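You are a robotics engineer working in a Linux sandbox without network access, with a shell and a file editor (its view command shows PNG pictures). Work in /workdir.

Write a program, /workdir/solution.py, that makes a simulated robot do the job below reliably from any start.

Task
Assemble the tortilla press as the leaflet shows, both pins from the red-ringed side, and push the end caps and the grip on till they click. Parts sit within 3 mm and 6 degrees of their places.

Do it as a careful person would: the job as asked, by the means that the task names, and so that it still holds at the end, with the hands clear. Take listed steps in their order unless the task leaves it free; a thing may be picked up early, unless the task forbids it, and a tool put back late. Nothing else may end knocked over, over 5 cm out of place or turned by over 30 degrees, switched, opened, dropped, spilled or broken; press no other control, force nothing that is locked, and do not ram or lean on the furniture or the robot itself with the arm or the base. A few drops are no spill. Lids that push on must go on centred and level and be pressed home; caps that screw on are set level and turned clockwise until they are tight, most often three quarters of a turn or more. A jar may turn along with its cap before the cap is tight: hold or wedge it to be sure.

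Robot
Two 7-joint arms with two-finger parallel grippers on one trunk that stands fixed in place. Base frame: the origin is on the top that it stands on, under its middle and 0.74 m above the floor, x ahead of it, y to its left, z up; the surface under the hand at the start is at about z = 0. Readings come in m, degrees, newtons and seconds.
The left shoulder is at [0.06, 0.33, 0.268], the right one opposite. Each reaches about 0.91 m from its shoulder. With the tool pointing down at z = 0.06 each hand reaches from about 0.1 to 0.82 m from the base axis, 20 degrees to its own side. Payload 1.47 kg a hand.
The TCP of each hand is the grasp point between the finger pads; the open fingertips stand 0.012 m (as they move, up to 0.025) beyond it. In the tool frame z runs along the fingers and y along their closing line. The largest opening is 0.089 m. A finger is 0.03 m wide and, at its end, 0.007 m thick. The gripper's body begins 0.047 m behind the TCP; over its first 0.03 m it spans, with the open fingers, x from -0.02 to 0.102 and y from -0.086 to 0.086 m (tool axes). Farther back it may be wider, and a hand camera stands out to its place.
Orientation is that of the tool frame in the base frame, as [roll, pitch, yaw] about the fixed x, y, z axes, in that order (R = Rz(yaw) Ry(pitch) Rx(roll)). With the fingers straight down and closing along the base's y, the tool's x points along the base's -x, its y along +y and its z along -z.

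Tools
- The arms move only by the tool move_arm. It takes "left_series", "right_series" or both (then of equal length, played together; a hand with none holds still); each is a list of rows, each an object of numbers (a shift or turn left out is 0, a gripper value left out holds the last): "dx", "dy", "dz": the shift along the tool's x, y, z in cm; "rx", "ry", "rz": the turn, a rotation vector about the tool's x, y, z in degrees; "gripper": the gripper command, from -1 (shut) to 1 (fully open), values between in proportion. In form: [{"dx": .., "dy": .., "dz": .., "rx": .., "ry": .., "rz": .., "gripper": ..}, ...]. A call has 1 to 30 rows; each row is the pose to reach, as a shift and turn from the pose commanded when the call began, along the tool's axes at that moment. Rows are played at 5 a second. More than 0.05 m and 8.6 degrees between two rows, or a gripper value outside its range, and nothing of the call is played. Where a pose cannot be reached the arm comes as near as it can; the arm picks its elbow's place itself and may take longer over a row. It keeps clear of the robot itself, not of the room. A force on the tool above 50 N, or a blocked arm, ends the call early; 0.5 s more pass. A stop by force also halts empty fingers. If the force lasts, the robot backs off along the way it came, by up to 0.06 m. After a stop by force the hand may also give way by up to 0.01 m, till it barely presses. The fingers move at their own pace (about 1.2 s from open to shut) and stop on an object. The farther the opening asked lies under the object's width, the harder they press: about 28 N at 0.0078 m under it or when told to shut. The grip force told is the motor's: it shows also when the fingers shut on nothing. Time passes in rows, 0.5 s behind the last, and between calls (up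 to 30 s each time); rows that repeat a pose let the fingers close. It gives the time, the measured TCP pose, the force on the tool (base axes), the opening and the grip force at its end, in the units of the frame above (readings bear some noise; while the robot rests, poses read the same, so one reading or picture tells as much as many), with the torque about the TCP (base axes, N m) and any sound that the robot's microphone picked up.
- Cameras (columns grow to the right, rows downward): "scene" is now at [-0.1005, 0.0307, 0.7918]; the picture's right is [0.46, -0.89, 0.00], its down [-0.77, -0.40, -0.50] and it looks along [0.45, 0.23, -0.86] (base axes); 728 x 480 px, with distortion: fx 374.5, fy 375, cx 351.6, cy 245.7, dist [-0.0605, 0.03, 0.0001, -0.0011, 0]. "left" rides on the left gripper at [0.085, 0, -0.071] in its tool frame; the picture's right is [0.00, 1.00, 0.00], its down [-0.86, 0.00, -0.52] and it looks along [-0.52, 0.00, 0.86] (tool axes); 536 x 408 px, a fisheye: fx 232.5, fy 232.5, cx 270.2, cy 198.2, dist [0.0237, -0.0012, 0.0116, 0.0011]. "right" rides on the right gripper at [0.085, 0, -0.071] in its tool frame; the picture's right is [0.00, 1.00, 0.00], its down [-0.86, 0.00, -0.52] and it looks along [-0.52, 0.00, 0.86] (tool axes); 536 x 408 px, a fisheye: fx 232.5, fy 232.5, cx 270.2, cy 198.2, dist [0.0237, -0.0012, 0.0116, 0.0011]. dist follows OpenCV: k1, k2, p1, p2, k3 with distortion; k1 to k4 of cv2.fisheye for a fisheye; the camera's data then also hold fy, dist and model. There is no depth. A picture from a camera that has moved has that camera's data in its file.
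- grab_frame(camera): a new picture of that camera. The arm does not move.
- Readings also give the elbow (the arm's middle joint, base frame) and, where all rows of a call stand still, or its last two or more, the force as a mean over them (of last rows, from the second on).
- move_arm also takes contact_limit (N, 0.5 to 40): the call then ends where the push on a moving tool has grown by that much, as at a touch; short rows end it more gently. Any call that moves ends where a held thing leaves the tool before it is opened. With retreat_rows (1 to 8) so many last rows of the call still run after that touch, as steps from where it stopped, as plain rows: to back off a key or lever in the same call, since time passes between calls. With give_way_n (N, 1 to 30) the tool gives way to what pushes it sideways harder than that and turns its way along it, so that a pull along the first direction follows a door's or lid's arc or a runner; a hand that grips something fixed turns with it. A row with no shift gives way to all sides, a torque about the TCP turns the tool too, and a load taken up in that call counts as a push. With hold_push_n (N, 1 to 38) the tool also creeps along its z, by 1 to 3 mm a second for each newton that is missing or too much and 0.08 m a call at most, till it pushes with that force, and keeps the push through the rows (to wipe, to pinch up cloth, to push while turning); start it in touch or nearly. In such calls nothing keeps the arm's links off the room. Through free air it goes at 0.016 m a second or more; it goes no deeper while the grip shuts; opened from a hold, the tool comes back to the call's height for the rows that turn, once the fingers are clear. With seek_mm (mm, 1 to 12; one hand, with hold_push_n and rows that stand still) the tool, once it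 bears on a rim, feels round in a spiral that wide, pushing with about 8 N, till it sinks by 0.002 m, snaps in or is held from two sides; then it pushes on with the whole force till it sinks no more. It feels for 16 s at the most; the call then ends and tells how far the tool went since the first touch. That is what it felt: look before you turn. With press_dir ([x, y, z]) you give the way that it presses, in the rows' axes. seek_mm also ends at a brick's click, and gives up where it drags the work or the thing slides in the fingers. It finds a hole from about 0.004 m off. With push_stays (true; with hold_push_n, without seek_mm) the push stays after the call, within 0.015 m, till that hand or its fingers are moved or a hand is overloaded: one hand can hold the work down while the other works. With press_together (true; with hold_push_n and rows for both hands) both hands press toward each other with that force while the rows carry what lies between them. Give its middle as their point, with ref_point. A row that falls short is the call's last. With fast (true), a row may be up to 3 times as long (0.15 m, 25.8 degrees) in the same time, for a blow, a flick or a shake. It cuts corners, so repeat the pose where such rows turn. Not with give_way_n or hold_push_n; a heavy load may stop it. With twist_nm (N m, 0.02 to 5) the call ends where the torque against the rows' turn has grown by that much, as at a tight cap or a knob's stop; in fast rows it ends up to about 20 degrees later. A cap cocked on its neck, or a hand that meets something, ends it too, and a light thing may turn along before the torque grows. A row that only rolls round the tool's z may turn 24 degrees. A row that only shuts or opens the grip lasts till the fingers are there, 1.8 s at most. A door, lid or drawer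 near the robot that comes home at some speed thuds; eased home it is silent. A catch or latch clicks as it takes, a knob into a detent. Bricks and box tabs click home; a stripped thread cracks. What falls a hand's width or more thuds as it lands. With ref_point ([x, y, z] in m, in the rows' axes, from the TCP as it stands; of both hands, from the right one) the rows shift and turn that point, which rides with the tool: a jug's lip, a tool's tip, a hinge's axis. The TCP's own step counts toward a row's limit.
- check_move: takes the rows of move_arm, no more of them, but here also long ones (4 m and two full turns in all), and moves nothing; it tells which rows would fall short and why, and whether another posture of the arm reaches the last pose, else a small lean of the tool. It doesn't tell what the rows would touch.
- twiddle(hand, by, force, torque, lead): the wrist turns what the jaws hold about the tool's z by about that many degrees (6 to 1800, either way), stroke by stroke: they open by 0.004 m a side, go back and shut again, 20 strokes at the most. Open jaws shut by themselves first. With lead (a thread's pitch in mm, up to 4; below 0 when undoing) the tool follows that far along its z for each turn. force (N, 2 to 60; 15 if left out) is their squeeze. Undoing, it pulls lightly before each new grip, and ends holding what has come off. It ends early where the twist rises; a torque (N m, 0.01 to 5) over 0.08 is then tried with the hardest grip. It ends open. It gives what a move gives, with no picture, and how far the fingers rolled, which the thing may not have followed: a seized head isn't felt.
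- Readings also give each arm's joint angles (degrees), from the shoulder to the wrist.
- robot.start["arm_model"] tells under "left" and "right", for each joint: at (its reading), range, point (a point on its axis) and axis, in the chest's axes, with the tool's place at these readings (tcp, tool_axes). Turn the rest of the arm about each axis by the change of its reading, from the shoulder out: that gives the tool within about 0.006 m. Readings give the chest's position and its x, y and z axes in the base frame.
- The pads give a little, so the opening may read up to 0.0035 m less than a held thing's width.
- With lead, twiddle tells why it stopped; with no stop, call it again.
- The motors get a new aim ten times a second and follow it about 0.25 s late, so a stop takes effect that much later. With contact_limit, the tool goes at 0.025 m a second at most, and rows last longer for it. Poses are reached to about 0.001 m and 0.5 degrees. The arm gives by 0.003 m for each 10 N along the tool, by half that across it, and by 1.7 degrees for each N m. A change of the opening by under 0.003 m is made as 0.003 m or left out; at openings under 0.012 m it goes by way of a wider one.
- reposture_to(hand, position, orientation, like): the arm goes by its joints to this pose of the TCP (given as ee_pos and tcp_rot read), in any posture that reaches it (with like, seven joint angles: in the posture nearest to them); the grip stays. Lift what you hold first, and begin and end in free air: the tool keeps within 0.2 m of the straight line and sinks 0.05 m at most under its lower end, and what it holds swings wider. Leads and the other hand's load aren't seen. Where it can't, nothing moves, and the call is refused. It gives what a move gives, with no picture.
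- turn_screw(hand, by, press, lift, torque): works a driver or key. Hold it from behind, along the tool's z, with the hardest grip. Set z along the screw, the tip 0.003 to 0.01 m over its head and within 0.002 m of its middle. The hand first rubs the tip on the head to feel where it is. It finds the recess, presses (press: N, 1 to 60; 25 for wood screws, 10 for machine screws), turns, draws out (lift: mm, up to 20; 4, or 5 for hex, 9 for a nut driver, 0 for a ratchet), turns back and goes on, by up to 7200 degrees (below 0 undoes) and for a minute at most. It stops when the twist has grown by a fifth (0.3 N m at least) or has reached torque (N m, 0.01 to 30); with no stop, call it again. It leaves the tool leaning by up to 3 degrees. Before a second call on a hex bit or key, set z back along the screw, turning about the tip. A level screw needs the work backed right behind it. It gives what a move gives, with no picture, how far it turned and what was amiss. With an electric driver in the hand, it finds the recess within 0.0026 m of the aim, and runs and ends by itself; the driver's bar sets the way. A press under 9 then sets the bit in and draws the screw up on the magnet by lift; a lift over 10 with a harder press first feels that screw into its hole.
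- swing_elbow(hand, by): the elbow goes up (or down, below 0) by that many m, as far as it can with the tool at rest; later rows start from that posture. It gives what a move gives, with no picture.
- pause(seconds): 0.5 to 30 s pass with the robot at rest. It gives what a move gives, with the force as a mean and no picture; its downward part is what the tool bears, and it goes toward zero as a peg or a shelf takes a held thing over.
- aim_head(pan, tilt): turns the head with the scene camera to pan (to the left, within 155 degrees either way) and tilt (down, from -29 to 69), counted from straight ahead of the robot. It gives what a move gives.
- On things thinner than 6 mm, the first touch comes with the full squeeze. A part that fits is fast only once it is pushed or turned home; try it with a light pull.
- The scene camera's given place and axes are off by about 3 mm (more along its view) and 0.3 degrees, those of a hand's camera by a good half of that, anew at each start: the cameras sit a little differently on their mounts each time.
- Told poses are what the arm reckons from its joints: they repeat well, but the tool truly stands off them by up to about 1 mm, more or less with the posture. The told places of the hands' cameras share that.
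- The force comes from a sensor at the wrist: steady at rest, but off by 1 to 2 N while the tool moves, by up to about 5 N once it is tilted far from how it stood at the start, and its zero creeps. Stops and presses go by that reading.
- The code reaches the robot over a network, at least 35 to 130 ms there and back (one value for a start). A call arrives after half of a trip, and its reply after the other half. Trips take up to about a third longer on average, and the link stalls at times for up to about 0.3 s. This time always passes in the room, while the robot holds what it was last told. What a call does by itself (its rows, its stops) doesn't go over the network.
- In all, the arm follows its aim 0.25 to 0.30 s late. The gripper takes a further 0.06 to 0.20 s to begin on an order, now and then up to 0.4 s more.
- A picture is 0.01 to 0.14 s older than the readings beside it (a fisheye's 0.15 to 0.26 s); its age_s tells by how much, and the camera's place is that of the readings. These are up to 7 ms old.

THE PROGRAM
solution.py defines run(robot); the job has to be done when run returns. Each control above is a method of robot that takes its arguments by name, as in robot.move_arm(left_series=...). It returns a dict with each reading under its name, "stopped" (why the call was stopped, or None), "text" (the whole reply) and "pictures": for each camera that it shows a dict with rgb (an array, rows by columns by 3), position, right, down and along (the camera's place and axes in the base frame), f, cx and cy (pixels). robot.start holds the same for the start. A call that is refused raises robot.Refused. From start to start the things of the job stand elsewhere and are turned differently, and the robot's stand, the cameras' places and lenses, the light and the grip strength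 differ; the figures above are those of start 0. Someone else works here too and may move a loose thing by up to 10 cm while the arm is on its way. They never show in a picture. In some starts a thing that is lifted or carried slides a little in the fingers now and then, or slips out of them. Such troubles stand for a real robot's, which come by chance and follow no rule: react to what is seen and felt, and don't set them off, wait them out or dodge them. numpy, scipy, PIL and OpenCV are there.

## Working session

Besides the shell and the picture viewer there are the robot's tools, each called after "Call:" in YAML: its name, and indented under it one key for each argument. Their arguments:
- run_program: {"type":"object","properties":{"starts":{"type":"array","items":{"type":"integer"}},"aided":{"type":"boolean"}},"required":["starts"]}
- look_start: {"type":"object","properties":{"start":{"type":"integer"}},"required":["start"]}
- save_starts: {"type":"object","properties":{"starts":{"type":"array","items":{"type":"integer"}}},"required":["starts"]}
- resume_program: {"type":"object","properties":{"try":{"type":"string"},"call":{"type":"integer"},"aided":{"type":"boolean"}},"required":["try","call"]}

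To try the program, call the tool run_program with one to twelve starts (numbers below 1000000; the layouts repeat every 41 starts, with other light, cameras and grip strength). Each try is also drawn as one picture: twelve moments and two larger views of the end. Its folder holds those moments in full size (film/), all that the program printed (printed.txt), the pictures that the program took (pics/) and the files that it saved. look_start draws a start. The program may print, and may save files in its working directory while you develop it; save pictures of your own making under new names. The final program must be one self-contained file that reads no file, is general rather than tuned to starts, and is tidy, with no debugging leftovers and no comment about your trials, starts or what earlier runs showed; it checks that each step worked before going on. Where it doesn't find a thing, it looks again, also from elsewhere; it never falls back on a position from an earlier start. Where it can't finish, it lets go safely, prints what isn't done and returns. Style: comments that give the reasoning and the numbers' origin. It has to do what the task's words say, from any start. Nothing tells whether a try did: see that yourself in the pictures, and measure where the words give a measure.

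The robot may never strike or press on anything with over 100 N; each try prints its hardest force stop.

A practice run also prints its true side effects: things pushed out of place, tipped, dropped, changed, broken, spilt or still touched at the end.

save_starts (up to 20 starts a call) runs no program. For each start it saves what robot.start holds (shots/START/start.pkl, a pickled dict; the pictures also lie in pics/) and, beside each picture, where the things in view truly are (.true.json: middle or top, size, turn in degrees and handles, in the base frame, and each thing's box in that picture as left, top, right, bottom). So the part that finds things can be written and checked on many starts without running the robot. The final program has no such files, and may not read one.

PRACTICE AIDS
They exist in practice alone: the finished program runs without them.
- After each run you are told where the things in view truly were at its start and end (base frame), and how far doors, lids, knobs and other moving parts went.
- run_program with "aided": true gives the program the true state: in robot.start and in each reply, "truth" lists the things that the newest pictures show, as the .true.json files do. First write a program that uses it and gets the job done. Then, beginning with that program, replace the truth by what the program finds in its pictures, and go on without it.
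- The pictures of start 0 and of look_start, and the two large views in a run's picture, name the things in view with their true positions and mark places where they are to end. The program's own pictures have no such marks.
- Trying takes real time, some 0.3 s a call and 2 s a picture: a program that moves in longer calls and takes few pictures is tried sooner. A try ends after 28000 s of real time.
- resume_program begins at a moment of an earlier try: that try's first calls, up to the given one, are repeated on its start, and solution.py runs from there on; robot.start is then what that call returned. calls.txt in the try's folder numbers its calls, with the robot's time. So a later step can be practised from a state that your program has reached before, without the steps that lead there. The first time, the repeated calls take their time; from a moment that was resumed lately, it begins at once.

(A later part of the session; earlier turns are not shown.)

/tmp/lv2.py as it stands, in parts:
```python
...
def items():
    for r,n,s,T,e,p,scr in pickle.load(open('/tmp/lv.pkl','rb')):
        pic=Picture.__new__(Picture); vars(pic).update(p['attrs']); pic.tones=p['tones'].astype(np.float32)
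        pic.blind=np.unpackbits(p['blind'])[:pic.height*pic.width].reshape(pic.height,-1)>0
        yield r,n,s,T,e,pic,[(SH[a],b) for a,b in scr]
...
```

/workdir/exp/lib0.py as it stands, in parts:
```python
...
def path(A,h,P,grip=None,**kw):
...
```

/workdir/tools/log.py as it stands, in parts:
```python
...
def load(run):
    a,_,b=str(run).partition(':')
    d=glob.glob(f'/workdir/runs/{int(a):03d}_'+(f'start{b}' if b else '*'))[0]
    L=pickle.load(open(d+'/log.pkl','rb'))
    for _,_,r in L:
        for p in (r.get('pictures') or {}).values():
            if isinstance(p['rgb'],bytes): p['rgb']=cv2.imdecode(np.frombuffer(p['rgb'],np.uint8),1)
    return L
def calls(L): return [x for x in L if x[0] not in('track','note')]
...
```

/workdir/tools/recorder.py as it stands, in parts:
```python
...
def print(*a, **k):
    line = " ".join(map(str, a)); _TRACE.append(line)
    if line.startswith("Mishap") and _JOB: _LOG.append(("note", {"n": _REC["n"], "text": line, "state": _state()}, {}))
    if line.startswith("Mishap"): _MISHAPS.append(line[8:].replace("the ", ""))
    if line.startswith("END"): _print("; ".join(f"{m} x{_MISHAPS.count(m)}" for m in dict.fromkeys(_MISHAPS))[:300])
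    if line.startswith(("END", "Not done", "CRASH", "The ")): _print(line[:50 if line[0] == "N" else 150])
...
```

```bash
cd /workdir && python3 tools/score.py 35; cut -c1-170 runs/035_start241/trace.txt | sed -n 20,130p
```

```text
035_192 liner(-0.9 -0.2 0|0) plate(-0.7 0.2 0|0) lever(-0.5 0.2 0|0) grip(-0.2 0.3 0|0) pin -0 pin 0 cap 1 cap -1 
035_240 liner(-1.5 -0.2 0|0) plate(-1.0 -0.1 0|0) lever(-0.1 -0.0 0|0) grip(1.0 0.9 0|0) pin 1 pin -0 cap 0 cap 0 
035_241 UNFINISHED   <<<
035_242 liner(-1.5 -0.0 0|0) plate(-0.4 -0.0 0|-1) lever(-0.9 0.1 0|-1) grip(-1.8 -0.1 0|-1) pin -1 pin 1 cap -2 cap 0 
035_243 liner(-1.4 -0.9 0|0) plate(-0.6 -0.1 0|0) lever(-0.1 -1.0 0|0) grip(-0.1 -1.2 0|0) pin 0 pin 0 cap -1 cap 0 
035_244 liner(0.1 0.5 0|0) plate(0.7 -0.2 0|0) lever(0.5 -1.1 0|0) grip(1.8 -0.9 0|0) pin 1 pin 0 cap 0 cap 1 
035_245 liner(-0.5 -1.3 0|0) plate(-0.3 0.0 0|-1) lever(1.0 -0.0 0|0) grip(0.3 -0.0 0|0) pin 2 pin -1 cap 2 cap -1 
035_246 liner(-1.4 -0.9 0|0) plate(0.1 -0.4 0|0) lever(0.0 -2.0 0|1) grip(1.1 -2.0 0|1) pin -0 pin 1 cap -0 cap 1 
035_247 liner(-1.0 -0.5 0|-1) plate(-0.0 -0.5 0|-1) lever(0.0 -0.6 0|0) grip(0.1 -1.4 0|0) pin 0 pin -0 cap 0 cap -1 
035_248 liner(-0.5 -0.3 0|0) plate(-0.4 -1.0 0|0) lever(-1.0 -1.0 0|0) grip(-0.7 -0.0 0|0) pin 1 pin -0 cap 0 cap -1 
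035_249 liner(1.0 -1.2 0|0) plate(-0.3 -1.5 0|0) lever(-0.5 -1.1 0|0) grip(-1.5 -1.4 0|0) pin -1 pin 0 cap -1 cap -0 
035_250 liner(-1.7 -0.2 0|0) plate(0.0 -0.6 0|0) lever(0.0 -2.0 0|0) grip(0.3 -1.5 0|0) pin -0 pin -0 cap -0 cap -1 
   seated liner True (-1.5 -0.3 0.0 | 0.0 0.0 0.1)
#39 t=72.6 pick plate right lean 0 at (387.0 -64.9 0.0 | 0.0 0.0 95.5)
   #42 track plate True 0.89/0.89/0.89 n=331 d=(0.8 -1.1 0.0 | 0.0 0.0 0.0)
   #43 t=80.4 r lim=6 F=[0.4, 0.0, 1.8] w=0.0304 
#46 t=83.9 present right
   #51 track plate held True 0.87/0.87/0.88 n=293 d=(-0.3 -0.5 -1.0 | 0.2 0.0 -0.0)
   #51 track base None 0.64/0.65/0.66 n=96 d=(0.0 0.0 0.0 | 0.0 0.0 0.0)
   #52 t=95.3 r lim=5 F=[-0.1, -0.1, -4.5] w=0.0161 
   #53 track plate held True 0.85/0.85/0.85 n=293 d=(-0.0 -0.1 0.1 | 0.3 0.0 0.0)
   #53 track base None 0.67/0.67/0.66 n=109 d=(0.0 0.0 0.0 | 0.0 0.0 0.0)
   #54 t=96.9 r lim=5 F=[0.1, -0.1, -4.8] w=0.0161 
   #55 t=100.0 r lim=7 F=[0.1, -0.2, -2.5] w=0.0161 TOUCH
   lowered to -0.9
   #58 track base True 0.80/0.80/0.80 n=233 d=(-0.2 0.5 0.0 | 0.0 0.0 -0.1)
   #58 track plate True 0.80/0.80/0.80 n=334 d=(0.6 -0.1 0.0 | 0.0 0.0 -0.5)
   seated plate True (0.6 -0.1 0.0 | 0.0 0.0 -0.5)
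#58 t=102.5 make_reachable 
#58 t=102.5 inspect lever
   #61 search lever(403.7 87.0 8.0 | 0.0 0.0 -96.6)
#61 t=107.1 inspect grip
   #64 search grip(535.8 143.7 11.0 | 0.0 0.0 21.7)
   hole 0.7520929
#67 t=115.4 inspect pin
   #71 search pin(515.6 -635.7 19.5 | 0.0 0.0 -85.5)
#71 t=121.8 inspect pin
   #73 search pin(457.1 -641.7 19.5 | 0.0 0.0 -84.9)
#73 t=124.4 inspect cap
   #75 search cap(268.9 -621.8 9.7 | 0.0 3.0 -72.2)
   hole 0.6569747
#77 t=130.2 inspect cap
   #79 search cap(213.9 -603.4 9.7 | -0.0 3.0 123.3)
   hole 0.005863428
   hole 0.70438004
   seated plate True (0.6 -0.1 0.0 | 0.0 0.0 -0.5)
#85 t=139.5 pick pin right lean 35 at (515.6 -635.7 19.5 | 0.0 0.0 -85.5)
   #90 track pin True 0.96/0.96/0.96 n=48 d=(-1.3 -0.2 0.0 | 0.0 0.0 -0.1)
   #91 t=152.6 r lim=6 F=[-0.6, 2.2, 0.4] w=0.0333 
#94 t=156.1 present right
   #97 track pin held True 0.82/0.83/0.82/0.82/0.50 n=60 d=(-0.5 -0.4 -1.1 | -0.0 -1.7 1.0)
   #97 track base True 0.85/0.85/0.85 n=241 d=(0.4 -0.5 -0.0 | 0.0 0.0 0.0)
   #98 t=164.0 r lim=5 F=[-0.5, 2.3, 0.1] w=0.0192 
   #99 track pin held True 0.77/0.77/0.78/0.78/0.87 n=66 d=(-0.7 -0.2 -8.7 | 0.0 2.8 0.1)
   #99 track base True 0.90/0.90/0.90 n=224 d=(-0.1 0.0 -0.0 | 0.0 0.0 0.0)
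   #100 t=166.1 r lim=5 F=[-0.3, 2.2, -0.1] w=0.0192 
   #101 track pin held True 0.85/0.85/0.81 n=45 d=(-0.0 -0.1 -0.9 | -0.0 -0.5 -0.1)
   #101 track base True 0.88/0.88/0.88 n=230 d=(0.0 0.0 0.1 | 0.0 0.0 -0.0)
   #102 t=167.7 r lim=5 F=[-0.4, 2.1, -0.1] w=0.0192 
   #103 t=169.1 r lim=5 F=[-0.5, 2.1, -0.1] w=0.0192 TOUCH
   short by 59.3
   #104 t=170.5 r lim=10 F=[-0.4, 2.2, 0.0] w=0.0192 
   #105 track pin held True 0.90/0.90/0.88 n=44 d=(0.0 -0.1 -0.3 | -0.0 -0.2 -0.1)
   #105 track base True 0.88/0.87/0.87 n=230 d=(-0.7 0.0 -0.0 | 0.0 0.0 -0.3)
   #106 t=172.1 r lim=5 F=[-0.5, 2.3, -0.1] w=0.0192 
   #107 track pin held True 0.88/0.88/0.84 n=44 d=(0.0 -0.0 -0.1 | 0.0 0.1 -0.1)
   #107 track base True 0.89/0.89/0.89 n=237 d=(0.1 -0.2 -0.0 | 0.0 0.0 -0.1)
   #108 t=173.5 r lim=5 F=[-0.5, 2.2, 0.0] w=0.0192 
   #109 t=175.0 r lim=5 F=[-0.5, 2.2, -0.1] w=0.0192 TOUCH
   short by 58.5
   #110 t=176.4 r lim=10 F=[-0.4, 2.2, -0.1] w=0.0192 
   #111 track pin held True 0.88/0.83/0.84 n=44 d=(0.0 -0.1 -0.7 | -0.0 -0.1 0.1)
   #111 track base True 0.90/0.90/0.90 n=226 d=(-0.9 -0.0 0.0 | 0.0 0.0 -0.7)
   #112 t=178.1 r lim=5 F=[-0.3, 1.8, 0.2] w=0.0192 
   #113 track pin held True 0.87/0.88/0.86 n=44 d=(0.0 -0.0 -0.5 | -0.0 -0.0 -0.0)
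   #113 track base True 0.89/0.89/0.89 n=230 d=(0.0 0.1 0.0 | 0.0 0.0 -0.1)
   #114 t=179.7 r lim=5 F=[-0.4, 1.9, 0.0] w=0.0192 
   #115 t=181.1 r lim=5 F=[-0.3, 1.9, 0.1] w=0.0192 TOUCH
   short by 59.5
   #116 t=182.5 r lim=10 F=[-0.4, 2.0, 0.0] w=0.0192 
   #117 track pin held True 0.88/0.88/0.85 n=44 d=(0.0 -0.0 -0.1 | 0.0 0.0 0.0)
   #117 track base True 0.88/0.88/0.88 n=225 d=(-1.2 0.0 0.0 | 0.0 0.0 -0.7)
   #118 t=184.3 r lim=5 F=[-0.7, 2.5, 0.0] w=0.0192 
   #119 track pin held True 0.86/0.79/0.79 n=44 d=(-0.0 -0.0 0.1 | -0.0 0.1 0.1)
   #119 track base True 0.88/0.88/0.87 n=239 d=(-0.2 -0.3 0.0 | 0.0 0.0 -0.1)
   #120 t=185.9 r lim=5 F=[-0.6, 2.3, 0.1] w=0.0192 
   #121 t=190.3 r lim=5 F=[-0.2, 1.2, 3.9] w=0.0192 
   short by 0.4
   #124 track base True 0.87/0.87/0.86 n=192 d=(-0.0 -0.4 -0.1 | 0.0 0.0 0.1)
   #124 track pin True 0.83/0.81/0.82 n=34 d=(1.1 1.1 0.0 | 0.0 0.0 0.1)
   seated pin True (1.1 1.1 0.0 | 0.0 0.0 0.1)
   seated pin True (1.1 1.1 0.0 | 0.0 0.0 0.1)
#124 t=193.2 pick cap right lean 0 at (268.8 -621.3 9.7 | 0.0 3.0 -72.8)
   swing {'hand': 'right', 'by': 0.07048597969302604} [-35.2, -20.6, 33.9, 156.1, 16.9, 42.5, -88.3]
   #130 track cap True 1.00/1.00/1.00 n=38 d=(0.1 -0.1 0.0 | 0.0 0.0 -0.2)
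   #131 t=206.8 r lim=6 F=[0.0, 0.3, 0.4] w=0.0333 
#134 t=210.7 present right
   swing {'hand': 'right', 'by': 0.06250910364333771} [-18.1, -32.7, 22.7, 164.8, 18.0, 47.2, 74.1]
   swing {'hand': 'right', 'by': 0.04011808414242645} [23.0, -42.0, 10.2, 171.3, 8.7, 50.4, 116.4]
   #140 track cap held True 1.00/1.00/1.00 n=24 d=(0.0 -0.0 -0.1 | -0.0 0.0 -0.0)
   #140 track base True 0.89/0.89/0.88 n=207 d=(0.9 0.8 0.0 | 0.0 0.0 0.0)
   #141 t=223.1 r lim=5 F=[0.0, 0.0, 0.1] w=0.0208 
   #142 track cap held False 0.76/0.76/0.75/0.75/0.17 n=27 d=(0.0 0.0 0.0 | 0.0 0.0 0.0)
Mishap: the cap doesn't sit in the fingers as it should
#142 t=223.1 recover 
   seated pin True (1.1 1.1 0.0 | 0.0 0.0 0.1)
#144 t=226.2 present right
   #146 track cap held True 1.00/1.00/1.00 n=24 d=(-0.0 -0.0 -0.0 | -0.0 0.0 -0.0)
   #146 track base True 0.88/0.88/0.88 n=221 d=(0.3 -0.3 0.1 | 0.0 0.0 -0.0)
   #147 t=231.0 r lim=5 F=[0.0, -0.1, 0.2] w=0.0208 
   #148 track cap held True 0.82/0.83/0.83/0.83/0.17 n=26 d=(-0.0 -0.0 -0.0 | -0.0 0.0 -0.0)
   #148 track base True 0.86/0.86/0.86 n=164 d=(-0.3 0.2 0.1 | 0.0 0.0 -0.1)
   #149 t=232.5 r lim=5 F=[-0.1, -0.1, 0.2] w=0.0208 
   #150 t=234.6 r lim=5 F=[-0.2, 0.6, 0.3] w=0.0208 TOUCH
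   short by 1.0
   #151 track pin False 0.54/0.53/0.59/0.60/0.37 n=55 d=(0.0 0.0 0.0 | 0.0 0.0 0.0)
   #152 t=236.9 r lim=10 F=[0.0, -0.2, 0.2] w=0.0208 
   #153 track pin True 0.74/0.73/0.74/0.43/0.36 n=49 d=(0.8 0.5 0.1 | 0.0 0.0 -0.0)
   seated pin False (1.9 1.7 0.1 | 0.0 0.0 0.1)
#153 t=236.9 recover 
#154 t=238.8 lay right
   #157 track cap held True 1.00/1.00/1.00 n=24 d=(-0.0 -0.0 0.0 | 0.0 0.0 -0.0)
   #158 t=247.1 r lim=4 F=[0.0, 0.1, 0.4] w=0.0208 TOUCH
```

View /workdir/runs/035_start241/film.png

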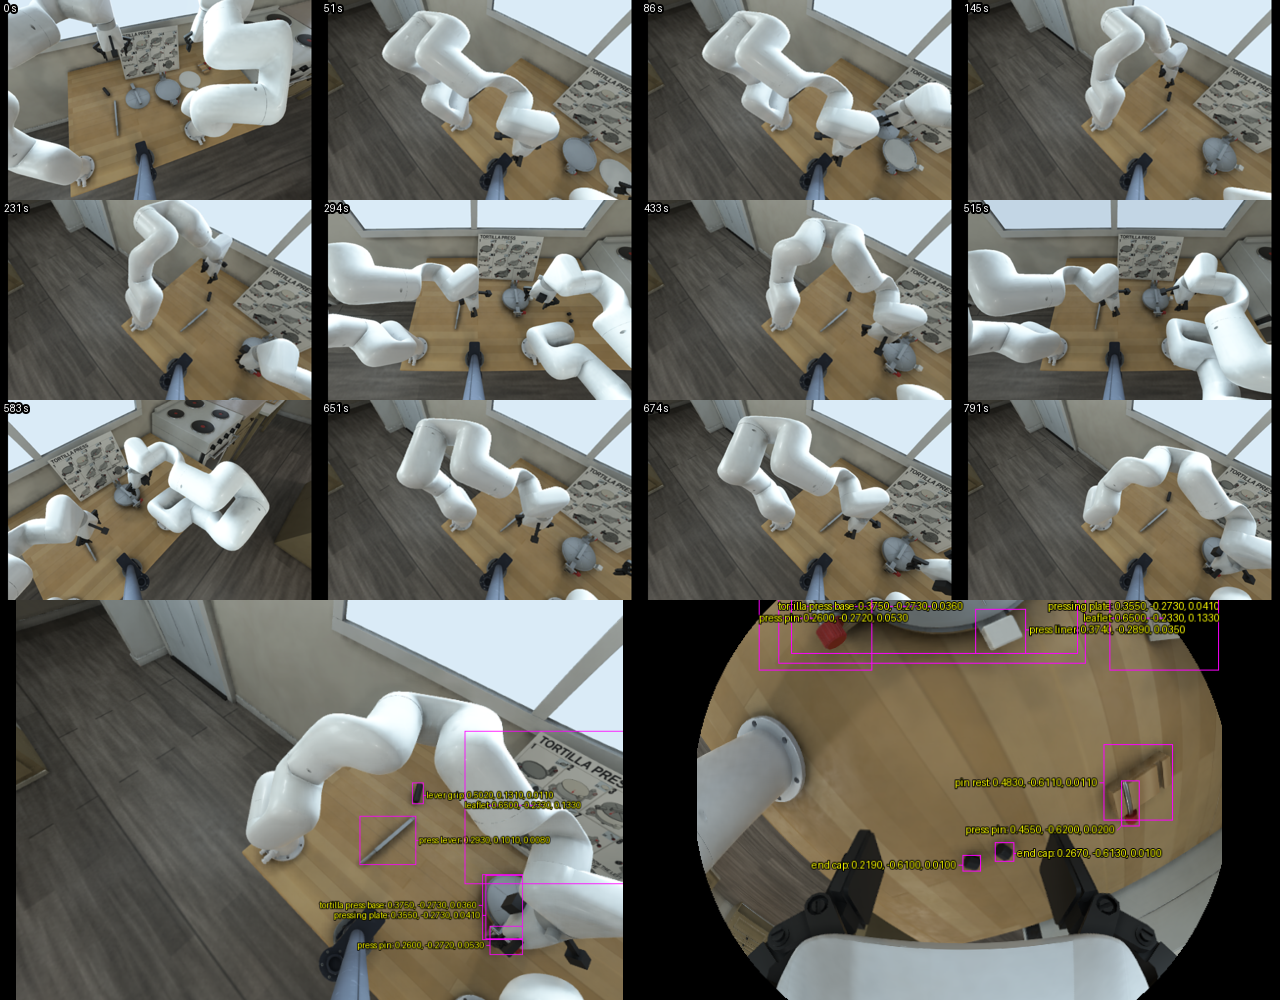

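```bash
cd /workdir && export OMP_NUM_THREADS=1 OPENBLAS_NUM_THREADS=1 && cat tools/show.py tools/t3.py tools/log.py; python3 - <<'EOF'
import sys; sys.path.insert(0,'/workdir/tools')
from log import *
import numpy as np
from scipy.spatial.transform import Rotation
C=calls(load('35:241'))
for n in range(88,126):
    name,kw,r=C[n]
    for x in r.get('truth') or []:
        if x['name']=='press pin' and x['centre'][1]>-0.6 or x['name']=='press pin' and x['centre'][0]>0.49:
            if 'right_ee_pos' in r: P=np.array(r['right_ee_pos']); R=Rotation.from_euler('xyz',r['right_tcp_rot'],True).as_matrix()
            elif 'pictures' in r:
                pass
            print(n,name,np.round(x['centre'],4),np.round(R.T@(np.array(x['centre'])-P)*1000,1),{k:v for k,v in x.items() if k not in('name','centre','box')})
EOF
```

```text
"""show.py RUN[:start] focusname zoom n n ... : overlay of the tracked things at these calls"""
import sys,glob; sys.path.insert(0,'/workdir/tools')
from log import *
for f in sorted(glob.glob('/workdir/src/*.py')): exec(open(f).read())
SH={k.name:k.shape for k in (BASES,LINERS,PLATES,LEVERS,PINS,CAPS,GRIPS)}
def panel(L,n,focus,half,size=420,draw=True,at=None):
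    C=calls(L); data=list(C[n][2]['pictures'].values())[-1]
    tr=[x[1] for x in L if x[0]=='track' and x[1]['n']==n]
    pic=Picture(data,tr[0]['frame'] if tr else None)
    f=[t for t in tr if t['name']==focus]
    c=pic.project(apply(f[-1]['after'],at if at is not None else (SH[focus].low+SH[focus].high)/2)) if f else np.array([pic.width/2,pic.height/2])
    if not f: half=max(half,204)
    z=size/(2*half); M=np.array([[z,0,-z*(c[0]-half)],[0,z,-z*(c[1]-half)]])
    im=cv2.warpAffine(pic.rgb,M,(size,size),flags=cv2.INTER_CUBIC)
    for t in tr if draw else []:
        e=Edges(pic,SH[t['name']],t['after'],2)
        for u in e.pixels@M[:,:2].T+M[:,2]: cv2.circle(im,(int(round(u[0])),int(round(u[1]))),1,(0,255,0) if t['name']==focus else (0,160,255),-1)
    cv2.putText(im,str(n),(5,18),0,0.6,(255,255,0),2)
    return im
if __name__=='__main__':
    L=load(sys.argv[1]); ims=[panel(L,int(n.strip('r')),sys.argv[2],float(sys.argv[3]),draw='r' not in n) for n in sys.argv[4:]]
    while len(ims)%3 and len(ims)>3: ims.append(0*ims[0])
    cv2.imwrite('/tmp/show.png',np.vstack([np.hstack(ims[i:i+3]) for i in range(0,len(ims),3)])[...,::-1])
import sys; sys.path.insert(0,'/workdir/tools')
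from offline import *
def lean(G): return int(round(np.degrees(np.arccos(-G[2,2]))))
def do(room,pl,part,seat):
    w=pl.direct(part,seat); h=pl.holds(part); txt=''
    if not w or w[0][0]>2.5:
        r=pl.lay_aside(part,seat,h[:6]) if h else None
        if r and (not w or r[0]+1<w[0][0]):
            txt=f'T{r[1][0]}{lean(r[2])}>'; part.put(r[3]); w=pl.direct(part,seat)
    txt=f'{part.name}:'+txt+(f'{w[0][1][0]}{lean(w[0][2])}({w[0][0]:.1f})' if w else 'FAIL'+('seat' if h else 'pick'))
    part.put(room.base.pose@seat.pose,room.base); return txt
for s in map(int,sys.argv[1:]):
    t=time.time()
    try: room=true_room(s,np.random.default_rng(s))
    except IndexError: print(s,'missing truth'); continue
    if any(p.offset is None for p in room.parts): print(s,'missing truth'); continue
    pl=Planner(room); li,pa,le,gr,p1,p2,c1,c2=room.parts
    out=[do(room,pl,li,LINER_SEAT),do(room,pl,pa,PLATE_SEAT)]
    B=room.base.pose; way=pl.work_place()
    if way:
        room.base.put(way[2][-1]); out.append(f'TOW{way[0][0]} {np.round((room.base.pose-B)[:2,3]*100)} {wrap(yaw_of(room.base.pose)-yaw_of(B)):.0f}')
    for part,seat in((p1,PIN_SEATS[0]),(c1,CAP_SEATS[0]),(le,LEVER_SEAT),(p2,PIN_SEATS[1]),(c2,CAP_SEATS[1]),(gr,GRIP_SEAT)): out.append(do(room,pl,part,seat))
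    out.append('sq %.1f %.1f'%tuple(min(pl.working(side,q,OPEN).min() for side in SHOULDER) for q in SQUEEZES))
    print(s,B[:2,3].round(2),' '.join(out),f'{time.time()-t:.0f}s',flush=True)
import pickle,sys,glob,cv2,numpy as np
def load(run):
    a,_,b=str(run).partition(':')
    d=glob.glob(f'/workdir/runs/{int(a):03d}_'+(f'start{b}' if b else '*'))[0]
    L=pickle.load(open(d+'/log.pkl','rb'))
    for _,_,r in L:
        for p in (r.get('pictures') or {}).values():
            if isinstance(p['rgb'],bytes): p['rgb']=cv2.imdecode(np.frombuffer(p['rgb'],np.uint8),1)
    return L
def calls(L): return [x for x in L if x[0] not in('track','note')]
if __name__=='__main__':
    C=calls(load(sys.argv[1]))
    for i in range(int(sys.argv[2]),min(len(C),int(sys.argv[3])+1)):
        n,kw,r=C[i]
        side='left' if 'left_series' in kw or kw.get('hand')=='left' else 'right'
        if n=='move_arm':
            rows=kw[side+'_series']; l=rows[-1]
            print(i,side[0],len(rows),[round(v,2) for v in l.values()],{k:v for k,v in kw.items() if 'series' not in k},'->',r.get(side+'_ee_pos'),r.get(side+'_tcp_rot'),'w',r.get(side+'_opening'),r.get(side+'_grasp_force'),'F',r.get(side+'_wrist_force'),r.get('time_s'),(r.get('stopped') or '')[:60],r.get('heard') or '', r.get(side+'_joint angles') if len(sys.argv)>4 else '')
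        else: print(i,n,kw)
88 move_arm [ 0.514 -0.614  0.02 ] [28.9  3.  86.3] {'size': [0.02, 0.02, 0.077], 'yaw': -174.0, 'tilt': 90, 'foot_top_z': [0.008, 0.032]}
89 move_arm [ 0.514 -0.614  0.02 ] [ 3.5 -0.8 84.7] {'size': [0.02, 0.02, 0.077], 'yaw': -174.0, 'tilt': 90, 'foot_top_z': [0.008, 0.032]}
90 grab_frame [ 0.514 -0.614  0.02 ] [ 3.5 -0.8 84.7] {'size': [0.02, 0.02, 0.077], 'yaw': -174.0, 'tilt': 90, 'foot_top_z': [0.008, 0.032]}
91 move_arm [ 0.514 -0.614  0.02 ] [33.   0.2 41.3] {'size': [0.02, 0.02, 0.077], 'yaw': -174.0, 'tilt': 90, 'foot_top_z': [0.008, 0.032]}
92 move_arm [ 0.514 -0.614  0.02 ] [33.   0.2 41.3] {'size': [0.02, 0.02, 0.077], 'yaw': -175.0, 'tilt': 90, 'foot_top_z': [0.008, 0.032]}
93 move_arm [ 0.514 -0.614  0.02 ] [33.   0.2 41.3] {'size': [0.02, 0.02, 0.077], 'yaw': -175.0, 'tilt': 90, 'foot_top_z': [0.008, 0.032]}
94 move_arm [ 0.514 -0.613  0.065] [33.   0.6 42.1] {'size': [0.02, 0.02, 0.077], 'yaw': -175.0, 'tilt': 90, 'foot_top_z': [0.053, 0.077]}
95 move_arm [ 0.38  -0.435  0.082] [33.2 -0.5 41.5] {'size': [0.02, 0.02, 0.077], 'yaw': -179.0, 'tilt': 90, 'foot_top_z': [0.07, 0.094]}
96 move_arm [ 0.259 -0.345  0.091] [31.6  0.4 44.2] {'size': [0.02, 0.02, 0.077], 'yaw': 164.0, 'tilt': 94, 'foot_top_z': [0.076, 0.106]}
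97 grab_frame [ 0.259 -0.345  0.091] [31.6  0.4 44.2] {'size': [0.02, 0.02, 0.077], 'yaw': 164.0, 'tilt': 94, 'foot_top_z': [0.076, 0.106]}
98 move_arm [ 0.261 -0.346  0.04 ] [32.   0.3 43. ] {'size': [0.02, 0.02, 0.077], 'yaw': 170.0, 'tilt': 92, 'foot_top_z': [0.026, 0.053]}
99 grab_frame [ 0.261 -0.346  0.04 ] [32.   0.3 43. ] {'size': [0.02, 0.02, 0.077], 'yaw': 170.0, 'tilt': 92, 'foot_top_z': [0.026, 0.053]}
100 move_arm [ 0.261 -0.346  0.047] [31.3  0.1 43.5] {'size': [0.02, 0.02, 0.077], 'yaw': 161.0, 'tilt': 95, 'foot_top_z': [0.032, 0.062]}
101 grab_frame [ 0.261 -0.346  0.047] [31.3  0.1 43.5] {'size': [0.02, 0.02, 0.077], 'yaw': 161.0, 'tilt': 95, 'foot_top_z': [0.032, 0.062]}
102 move_arm [ 0.261 -0.346  0.048] [31.3  0.2 43.5] {'size': [0.02, 0.02, 0.077], 'yaw': 161.0, 'tilt': 95, 'foot_top_z': [0.033, 0.063]}
103 move_arm [ 0.261 -0.337  0.048] [31.4 -0.2 43.6] {'size': [0.02, 0.02, 0.077], 'yaw': 161.0, 'tilt': 95, 'foot_top_z': [0.033, 0.063]}
104 move_arm [ 0.261 -0.346  0.047] [31.3  0.2 44. ] {'size': [0.02, 0.02, 0.077], 'yaw': 161.0, 'tilt': 95, 'foot_top_z': [0.032, 0.063]}
105 grab_frame [ 0.261 -0.346  0.047] [31.3  0.2 44. ] {'size': [0.02, 0.02, 0.077], 'yaw': 161.0, 'tilt': 95, 'foot_top_z': [0.032, 0.063]}
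106 move_arm [ 0.26  -0.345  0.049] [31.  -0.2 43.8] {'size': [0.02, 0.02, 0.077], 'yaw': 173.0, 'tilt': 92, 'foot_top_z': [0.036, 0.063]}
107 grab_frame [ 0.26  -0.345  0.049] [31.  -0.2 43.8] {'size': [0.02, 0.02, 0.077], 'yaw': 173.0, 'tilt': 92, 'foot_top_z': [0.036, 0.063]}
108 move_arm [ 0.26  -0.345  0.049] [31.3 -0.2 43.5] {'size': [0.02, 0.02, 0.077], 'yaw': 171.0, 'tilt': 92, 'foot_top_z': [0.036, 0.063]}
109 move_arm [ 0.261 -0.335  0.05 ] [31.9 -0.1 43.3] {'size': [0.02, 0.02, 0.077], 'yaw': 173.0, 'tilt': 92, 'foot_top_z': [0.036, 0.063]}
110 move_arm [ 0.259 -0.345  0.049] [31.3 -0.5 43.3] {'size': [0.02, 0.02, 0.077], 'yaw': 171.0, 'tilt': 92, 'foot_top_z': [0.035, 0.062]}
111 grab_frame [ 0.259 -0.345  0.049] [31.3 -0.5 43.3] {'size': [0.02, 0.02, 0.077], 'yaw': 171.0, 'tilt': 92, 'foot_top_z': [0.035, 0.062]}
112 move_arm [ 0.259 -0.342  0.048] [31.7 -0.9 43.9] {'size': [0.02, 0.02, 0.077], 'yaw': 155.0, 'tilt': 97, 'foot_top_z': [0.032, 0.065]}
113 grab_frame [ 0.26  -0.342  0.048] [31.7  0.1 43.9] {'size': [0.02, 0.02, 0.077], 'yaw': 155.0, 'tilt': 97, 'foot_top_z': [0.032, 0.065]}
114 move_arm [ 0.26  -0.342  0.049] [31.  -0.3 43.4] {'size': [0.02, 0.02, 0.077], 'yaw': 155.0, 'tilt': 97, 'foot_top_z': [0.033, 0.066]}
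115 move_arm [ 0.26  -0.333  0.049] [31.5 -0.3 43.5] {'size': [0.02, 0.02, 0.077], 'yaw': 155.0, 'tilt': 97, 'foot_top_z': [0.032, 0.065]}
116 move_arm [ 0.259 -0.341  0.048] [31.6 -0.1 44.2] {'size': [0.02, 0.02, 0.077], 'yaw': 153.0, 'tilt': 97, 'foot_top_z': [0.032, 0.065]}
117 grab_frame [ 0.259 -0.341  0.048] [31.6 -0.1 44.2] {'size': [0.02, 0.02, 0.077], 'yaw': 153.0, 'tilt': 97, 'foot_top_z': [0.032, 0.065]}
118 move_arm [ 0.259 -0.341  0.052] [31.5 -0.4 42.9] {'size': [0.02, 0.02, 0.077], 'yaw': -178.0, 'tilt': 89, 'foot_top_z': [0.039, 0.064]}
119 grab_frame [ 0.259 -0.341  0.052] [31.5 -0.4 42.9] {'size': [0.02, 0.02, 0.077], 'yaw': -178.0, 'tilt': 89, 'foot_top_z': [0.039, 0.064]}
120 move_arm [ 0.258 -0.341  0.052] [31.3 -0.6 43.3] {'size': [0.02, 0.02, 0.077], 'yaw': 179.0, 'tilt': 90, 'foot_top_z': [0.04, 0.064]}
121 move_arm [ 0.26  -0.272  0.053] [32.2 -0.7 43.3] {'size': [0.02, 0.02, 0.077], 'yaw': -176.0, 'tilt': 88, 'foot_top_z': [0.04, 0.066]}
122 move_arm [ 0.26  -0.272  0.053] [32.2 -0.3 43.2] {'size': [0.02, 0.02, 0.077], 'yaw': 178.0, 'tilt': 90, 'foot_top_z': [0.04, 0.065]}
123 move_arm [ 0.26  -0.272  0.053] [ 3.2 -0.  76.3] {'size': [0.02, 0.02, 0.077], 'yaw': 178.0, 'tilt': 90, 'foot_top_z': [0.04, 0.065]}
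124 grab_frame [ 0.26  -0.272  0.053] [ 3.2 -0.  76.3] {'size': [0.02, 0.02, 0.077], 'yaw': 178.0, 'tilt': 90, 'foot_top_z': [0.04, 0.065]}
125 move_arm [ 0.26  -0.272  0.053] [  35.4 -137.1   54.8] {'size': [0.02, 0.02, 0.077], 'yaw': 178.0, 'tilt': 90, 'foot_top_z': [0.04, 0.065]}
```

```bash
cd /workdir && export OMP_NUM_THREADS=1 OPENBLAS_NUM_THREADS=1 && python3 tools/show.py 35:241 pin 70 97r 99r 101r 97 99 101 && grep -n "^PIN = " -B3 -A8 src/c_parts.py && cat src/i_plan.py | sed -n 1,75p
```

```text
44-               lathe("y", (0, 0, 0), [(-234, 3.5), (-229.5, 5.5), (-173.8, 5.5)], "metal")],
45-              mouths((0, 0, 0), ((5.7, 1), (-5.7, -1)), 5) + 2 * mark([(-5, -5.3, 7.5), (5, -5.3, 7.5)], UP), 2.0)
46-# Seen from above, only the place of the shaft's foot on the head tells a pin's slope, so it too counts three times.
47:PIN = Shape([lathe("x", (0, 0, 0), [(0, 10), (15.5, 10), (17, 8.5)], "red"),
48-             lathe("x", (0, 0, 0), [(-60, 1.2), (-54, 4), (0, 4)], "bright")],
49-            3 * mouths((0, 0, 0), ((0, -1),), 3.8), 1.5)
50-CAP = Shape([lathe("x", (0, 0, 0), [(-18, 8.2), (-16, 10.2), (0, 10.2)], "black", 24, False)], (), 1.0)
51-GRIP = Shape([lathe("x", (0, 0, 0), [(-74.8, 7.3), (-68.5, 11.2), (0, 11.2)], "black", 24, False)], (), 1.5)
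52-
53-
54-def leaflet_shape(margin):
55-    """The leaflet leans back on a stand; its origin is under its middle, with y pointing away from its face."""


# ----------------------------------------------------------------------------
# Planning: which hand and grasp for each step, and where the press has to stand for them
# ----------------------------------------------------------------------------

HOVER = 0.05 * UP       # above a grasp: the fingertips are then clear of all loose parts


class Seat:
    """Where a part belongs in the press's frame, and where it stands off before it goes in (mm)."""

    def __init__(self, kind, place, stand_off, yaw=0):
        self.kind, self.pose = kind, pose(np.array(place) * MM) @ turn("z", yaw)
        self.stand_off = np.array(stand_off) * MM
        # It arrives with its underside at 85 mm, clear of the tall ears' 72 mm.
        self.arrival = self.stand_off + UP * (0.085 - self.pose[2, 3] - self.stand_off[2] - kind.shape.low[2])

    def at(self, T):
        """The same seat, aimed for a little otherwise."""
        seat = copy.copy(self)
        seat.pose = T
        return seat

    def outward(self, press):
        return press[:3, :3] @ self.stand_off

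    def holds(self, part):
        """Whether the part is in the seat, with a margin for the measuring to the 3 mm and 6 degrees allowed."""
        off = apply(part.offset, self.kind.middle) - apply(self.pose, self.kind.middle)
        return np.hypot(*off[:2]) < 2.3 * MM and gap(part.offset, self.pose)[1] < 4

    def way(self, press):
        return np.array([press @ moved(self.pose, by) for by in (self.arrival, self.stand_off, 0 * UP, HOVER)])


LINER_SEAT = Seat(LINERS, (0, 0, 24), (0, 0, 10))
PLATE_SEAT = Seat(PLATES, (0, 0, 28), (0, 0, 26))
LEVER_SEAT = Seat(LEVERS, (0, 115, 62), (0, 0, 24))
GRIP_SEAT = Seat(GRIPS, (0, -59, 62), (0, -68, 0), 90)
PIN_SEATS = [Seat(PINS, np.add(hinge, (22.7, 0, 0.3)), (68, 0, 0)) for hinge in (HINGE, PIVOT)]
CAP_SEATS = [Seat(CAPS, np.add(hinge, (-23, 0, -0.3)), (-22, 0, 0)) for hinge in (HINGE, PIVOT)]
SEATS = [LINER_SEAT, PLATE_SEAT, LEVER_SEAT, GRIP_SEAT] + PIN_SEATS + CAP_SEATS

# Tool poses in the press's frame: the wide open jaws over a pin's head and its cap; the jaws on
# a tall ear, to hold the press; the jaws on the far tongue, to draw it along.
SQUEEZES = [grasps(hinge, [90, -90], (0, 12, -12, 24, -24), 9, 83) for hinge in (HINGE, PIVOT)]
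HOLDS = [G for x in (26, -26) for G in grasps(np.add(PIVOT, (x, 0, 0)), [0, 180], (0, 12, -12, 24), 8, 21)]
TOWS = grasps((0, 112, 19), [90, -90], [0], 7, 44)
HOLD_OPENING, TOW_OPENING = 0.035, 0.062


def leaning(poses):
    """A cost for the fingers' lean: upright grasps have the most pad on the part."""
    return 4 * (1 + np.asarray(poses)[..., 2, 2])


class Planner:
    def __init__(self, room):
        self.room = room

    def picking(self, side, part, grasps, places):
        """The cost of gripping the part, per place where it might lie and per grasp."""
        poses = np.reshape(places, (-1, 1, 4, 4)) @ np.array(grasps)
        strain = self.room.strain(side, [poses, pose(HOVER) @ poses], part.kind.opening,
                                  [part, self.room.rest] + (self.room.press if part.carrier else [])).max(0)
        if part.carrier is self.room.base and part.kind is LEVERS:
            # Fallen onto the press, the lever may lie so close to the rib or an ear that no finger fits between.
            strain += self.room.strain(side, pose(0.006 * UP) @ poses, part.kind.opening, [part])
        return strain + leaning(grasps)

    def seating(self, side, seat):
        """The cost of bringing a part to its seat, per fitting grasp."""
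        poses = seat.way(self.room.base.pose)[:, None] @ np.array(seat.kind.fitting)
        cost = self.room.strain(side, poses, seat.kind.opening, self.room.press).max(0)
```

View /tmp/show.png

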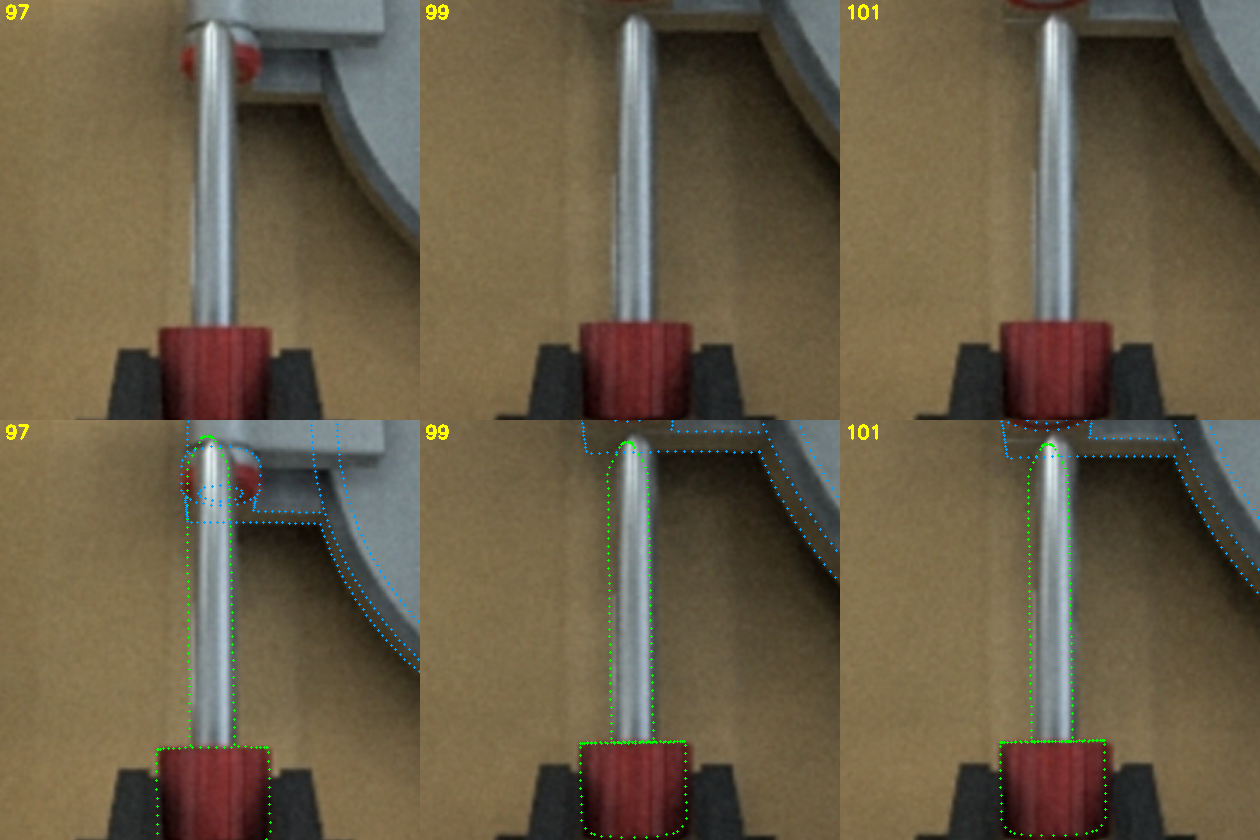

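```bash
cd /workdir && cat tools/build.py; ls tools; cat src/b_solids.py | sed -n 1,140p
```

```text
import glob,sys,os
s=''.join(open(f).read() for f in sorted(glob.glob('/workdir/src/*.py')))
if 'final' not in sys.argv:
    for a in sys.argv[1:]: s+=open(f'/workdir/tools/test_{a}.py').read()
    s+=open('/workdir/tools/recorder.py').read()
open('/workdir/solution.py','w').write(s); compile(s,'solution.py','exec'); print(len(s.splitlines()),'lines')
build.py
cam.py
caps.py
dev.py
elb.py
elbow.py
errs.py
grips.py
held.py
joints.py
layouts.py
leaf.py
levers.py
levers2.py
log.py
meas.py
mont.py
moves.py
near.py
offline.py
pins.py
pins2.py
pins3.py
pins4.py
plates.py
plates2.py
plotlay.py
rebase.py
recorder.py
refit.py
rep.py
replay.py
routes.py
score.py
show.py
slips.py
t3.py
tab.py
tab2.py
tab3.py
tab4.py
tab5.py
test_drop.py
test_lever.py
test_roll.py
trail.py
truth.py
wall.py
why.py


# ----------------------------------------------------------------------------
# Shapes: each thing is a set of convex solids, with sample points on their edges
# ----------------------------------------------------------------------------

class Solid:
    """A convex solid spanned by rings of corners (mm), all of equal count."""

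    def __init__(self, rings, tone, creases=True):
        rings = np.asarray(rings, float) * MM
        count, sides = rings.shape[:2]
        self.tone, self.corners = tone, rings.reshape(-1, 3)
        self.middle = self.corners.mean(0)
        self.radius = np.linalg.norm(self.corners - self.middle, axis=1).max()
        ahead = np.roll(rings, -1, axis=1)

        def outward(normal, point):
            return unit(normal) * np.sign(np.sum(normal * (point - self.middle), -1, keepdims=True))

        wall = outward(np.cross(ahead[:-1] - rings[:-1], rings[1:] - rings[:-1]), rings[:-1])
        ends = [outward(np.cross(r[1] - r[0], r[2] - r[1]), r[0]) for r in (rings[0], rings[-1])]
        self.normals = np.vstack([wall.reshape(-1, 3), ends])
        self.offsets = np.sum(self.normals * np.vstack([rings[:-1].reshape(-1, 3), rings[0, 0], rings[-1, 0]]), 1)
        faces = np.concatenate([np.tile(ends[0], (1, sides, 1)), wall, np.tile(ends[1], (1, sides, 1))])
        edges = [(rings[k, i], ahead[k, i], faces[k, i], faces[k + 1, i]) for k in range(count) for i in range(sides)]
        edges += [(rings[k, i], rings[k + 1, i], wall[k, i - 1], wall[k, i])
                  for k in range(count - 1) for i in range(sides)]
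        # Faces that meet at under 60 degrees show no edge of their own, only an outline.
        self.edges = [(a, b, m, n, creases and m @ n < 0.5) for a, b, m, n in edges]


def box(xs, ys, zs, tone, creases=True):
    return Solid([[(xs[0], ys[0], z), (xs[1], ys[0], z), (xs[1], ys[1], z), (xs[0], ys[1], z)] for z in zs],
                 tone, creases)


def ring(axis, centre, place, radius, sides):
    angle = (np.arange(sides) + 0.5) * 2 * np.pi / sides
    k = "xyz".index(axis)
    points = np.tile(np.asarray(centre, float), (sides, 1))
    points[:, k] += place
    points[:, (k + 1) % 3] += radius * np.cos(angle)
    points[:, (k + 2) % 3] += radius * np.sin(angle)
    return points


def lathe(axis, centre, profile, tone, sides=24, creases=True):
    """A solid of revolution; profile lists (place along the axis, radius)."""
    return Solid([ring(axis, centre, s, r, sides) for s, r in profile], tone, creases)


def mark(points, normal, closed=False):
    """Edges along points (mm) on a face with that normal: a recess, a hole's mouth."""
    points, normal = np.asarray(points, float) * MM, unit(normal)
    return [(a, b, normal, normal, True) for a, b in zip(points if closed else points[:-1], np.roll(points, -1, 0))]


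class Shape:
    def __init__(self, solids, marks=(), spacing=1.5):
        self.solids = solids
        rows = []
        for k, edges in enumerate([solid.edges for solid in solids] + [marks]):
            for a, b, m, n, crease in edges:
                length = np.linalg.norm(b - a)
                count = max(1, int(round(length / (spacing * MM))))
                rows += [(*(a + (b - a) * (i + 0.5) / count), *((b - a) / length), *m, *n, crease, k, length / count)
                         for i in range(count)]
        rows = np.array(rows)
        # Edges that lie on or inside another solid of the same thing can't be seen.
        seen = np.ones(len(rows), bool)
        for k, solid in enumerate(solids):
            outside = (rows[:, :3] @ solid.normals.T - solid.offsets).max(1) > 0.1 * MM
            seen &= outside | (rows[:, 13] == k) | (rows[:, 13] == len(solids))
        rows = rows[seen]
        self.points, self.tangents, self.left, self.right = (rows[:, i:i + 3] for i in (0, 3, 6, 9))
        self.crease, self.owner, self.length = rows[:, 12] > 0, rows[:, 13].astype(int), rows[:, 14]
        # On bright round steel the highlight has a stronger border than the outline, which misleads.
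        self.trust = np.array([0.3 if solid.tone == "bright" else 1 for solid in solids] + [1])[self.owner]
        self.corners = np.vstack([s.corners for s in solids] or [self.points])
        self.low, self.high = self.corners.min(0), self.corners.max(0)
        # A thinner set of points, the lowest in each cell of 12 mm, stands for the shape when it is moved.
        rising = self.points[np.argsort(self.points[:, 2])]
        self.hull = rising[np.unique(np.round(rising / (12 * MM)), axis=0, return_index=True)[1]]

    def distance(self, points, within):
        """How far the points are from the shape at least; close to the truth if less than `within`."""
        result = np.linalg.norm(points - np.clip(points, self.low, self.high), axis=-1)
        near = result < within
        if near.any():
            faces = np.min([(points[near] @ s.normals.T - s.offsets).max(1) for s in self.solids], 0)
            result[near] = np.where(faces < 0, faces, np.maximum(faces, result[near]))
        return result

    def hides(self, eye, points, skin=0.2 * MM):
        """Which points the shape hides from the eye (all in the shape's frame)."""
        hidden = np.zeros(len(points), bool)
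        rays = points - eye
        for solid in self.solids:
            share = np.clip(rays @ (solid.middle - eye) / np.sum(rays * rays, 1), 0, 1)
            near = np.flatnonzero(np.linalg.norm(eye + share[:, None] * rays - solid.middle, axis=1) < solid.radius)
            if len(near):
                slope = rays[near] @ solid.normals.T
                room = solid.offsets - skin - solid.normals @ eye
                cross = room / np.where(np.abs(slope) < 1e-12, 1e-12, slope)
                enter = np.where(slope < 0, cross, 0).max(1)
                leave = np.where(slope >= 0, cross, 1).min(1)
                hidden[near[enter < np.minimum(leave, 1)]] = True
        return hidden

    def edges_from(self, eye):
        """The edge samples that show from the eye, and which of them are outline."""
        to_eye = eye - self.points
        left, right = np.sum(self.left * to_eye, 1) > 0, np.sum(self.right * to_eye, 1) > 0
        index = np.flatnonzero((left != right) | (self.crease & left))
        index = index[~self.hides(eye, self.points[index])]
        return index, (left != right)[index]
```

```bash
cd /workdir && cat tools/recorder.py | head -70; cat tools/pins4.py; cat tools/slips.py | head -40
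```

```text
# ---- development only ----
import pickle as _pickle, time as _time, traceback as _tb
_TRACE, _MISHAPS, _print = [], [], print
def print(*a, **k):
    line = " ".join(map(str, a)); _TRACE.append(line)
    if line.startswith("Mishap") and _JOB: _LOG.append(("note", {"n": _REC["n"], "text": line, "state": _state()}, {}))
    if line.startswith("Mishap"): _MISHAPS.append(line[8:].replace("the ", ""))
    if line.startswith("END"): _print("; ".join(f"{m} x{_MISHAPS.count(m)}" for m in dict.fromkeys(_MISHAPS))[:300])
    if line.startswith(("END", "Not done", "CRASH", "The ")): _print(line[:50 if line[0] == "N" else 150])
_LOG, _REC = [], {"truth": None, "n": 0, "t": 0}


_JOB = []
def _state():
    job = _JOB[0]; room = job.room
    return {"things": [(t.name, None if t.offset is None else t.pose, t.carrier and getattr(t.carrier, "side", "base"), t.inspected) for t in [room.leaflet, room.rest, room.base] + room.parts],
            "table": room.table and (room.table.frame, room.table.half), "arms": {s: (a.pose, a.gripping) for s, a in job.arms.items()}, "mounts": dict(job.sight.mounts)}
_job_init = Job.__init__
def _job(self, robot):
    _job_init(self, robot); _JOB[:] = [self]
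Job.__init__ = _job


class _Recorder:
    def __init__(self, robot):
        self._robot, self.start, self.Refused = robot, robot.start, robot.Refused
        _LOG.append(("start", {}, robot.start))

    def __getattr__(self, name):
        def call(**kw):
            try:
                reply = getattr(self._robot, name)(**kw)
            except self.Refused as e:
                _LOG.append((name, kw, {"refused": str(e)})); print("   REFUSED", name, e)
                raise
            _LOG.append((name, kw, reply)); _REC["n"] += 1
            _REC["t"] = reply.get("time_s", _REC["t"])
            odd = {k: str(v)[:150] for k, v in reply.items() if v and ("reach" in k or "short" in k or k in ("stopped", "heard"))}
            if name == "move_arm":
                side = "left" if "left_series" in kw else "right"
                if odd or "contact_limit" in kw:
                    print(f"   #{_REC['n']} t={_REC['t']} {side[0]} lim={kw.get('contact_limit')} F={reply[side+'_wrist_force']} w={reply[side+'_opening']}", " ".join("TOUCH" if "as was asked" in v else "LEFT" if "left the tool" in v else f"{k}={v}" for k, v in odd.items()))
            elif name == "swing_elbow": print("   swing", kw, reply[kw["hand"] + "_joint angles"])
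            return reply
        return call


def _show(T):
    return "(%.1f %.1f %.1f | %.1f %.1f %.1f)" % (*(T[:3, 3] * 1000), *Rotation.from_matrix(T[:3, :3]).as_euler("xyz", True))


def _trace(cls, name, after=None):
    inner = getattr(cls, name)
    def outer(self, *a, **k):
        label = " ".join(x.name if isinstance(x, Thing) else x.side if isinstance(x, Arm) else "" for x in a).strip()
        if after is None: print(f"#{_REC['n']} t={_REC['t']} {name} {label}")
        r = inner(self, *a, **k)
        if after is not None: after(self, r, *a)
        return r
    setattr(cls, name, outer)


_fits = []
_fit_init = Fit.__init__
def _fit(self, *a, **k):
    _fit_init(self, *a, **k); _fits.append(self); del _fits[4:-1]
Fit.__init__ = _fit
_track = Sight.track
from pins2 import *
import types
for start in ('first','before'):
    E=[];P=[]
    for e in D:
        pic=pic_of(e); pic.near=pic
        room=Room(); s=Sight(None,room,{}); s.screens=lambda but:[]
        arm=Arm.__new__(Arm); arm.pose=e['tool']; arm.side='x'; arm.link=types.SimpleNamespace(readings={'x_opening':e['opening']})
        part=room.parts[4]; part.put(e[start],arm); part.inspected=True; arm.load=part
        ok=s.track_load(arm,pic); tp=90-e['truth']['tilt']; err=tip_err(e,part.pose)
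        E.append(err); P.append((tp,pitch(part.pose)-tp,0))
        if not ok or abs(err[2])>2.2: print(e['run'],e['n'],ok,'true pitch',tp,'est %.1f'%pitch(part.pose),err.round(1))
    report(start,E,P); print(np.percentile(np.abs(E),[50,90,97,100],axis=0).T.round(1).tolist())
"""Where slipped parts landed."""
import sys; sys.path.insert(0,'/workdir/tools')
from held import *
def things(r):
    t=r.get('truth'); return (t.get('things') if isinstance(t,dict) else t) or []
for d in sorted(sum([glob.glob(f'/workdir/runs/{int(r):03d}_*') for r in sys.argv[1:]],[])):
    if 'slipped' not in open(d+'/trace.txt').read(): continue
    run=d.split('/')[-1].replace('_start',':'); L=pickle.load(open(d+'/log.pkl','rb')); C=calls(L)
    for x in L:
        if x[0]=='note' and 'slipped' in x[1]['text']:
            n=x[1]['n']; name=x[1]['text'].split()[2]; kw=C[n][1]; side='left' if 'left_series' in kw else 'right'; r=C[n][2]
            g=max(k for k in range(n) if C[k][0]=='move_arm' and side+'_series' in C[k][1] and C[k][1][side+'_series'][-1].get('gripper')==-1)
            after=[t for k in range(n,min(n+12,len(C))) for t in things(C[k][2]) if t['name']==NAME[name]]
            B=[t for t in x[1]['state']['things'] if t[0]=='base'][0][1]
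            print(run,n,name,'calls after grip',n-g,'dt %.1f'%(r['time_s']-C[g][2]['time_s']),'hand',r[side+'_ee_pos'],'from grip',np.round(1000*np.subtract(r[side+'_ee_pos'],C[g][2][side+'_ee_pos'])),after and (after[-1]['centre'],after[-1]['tilt'],after[-1]['foot_top_z'],'to base',np.round(apply(inv(B),after[-1]['centre'])*1000)))
```

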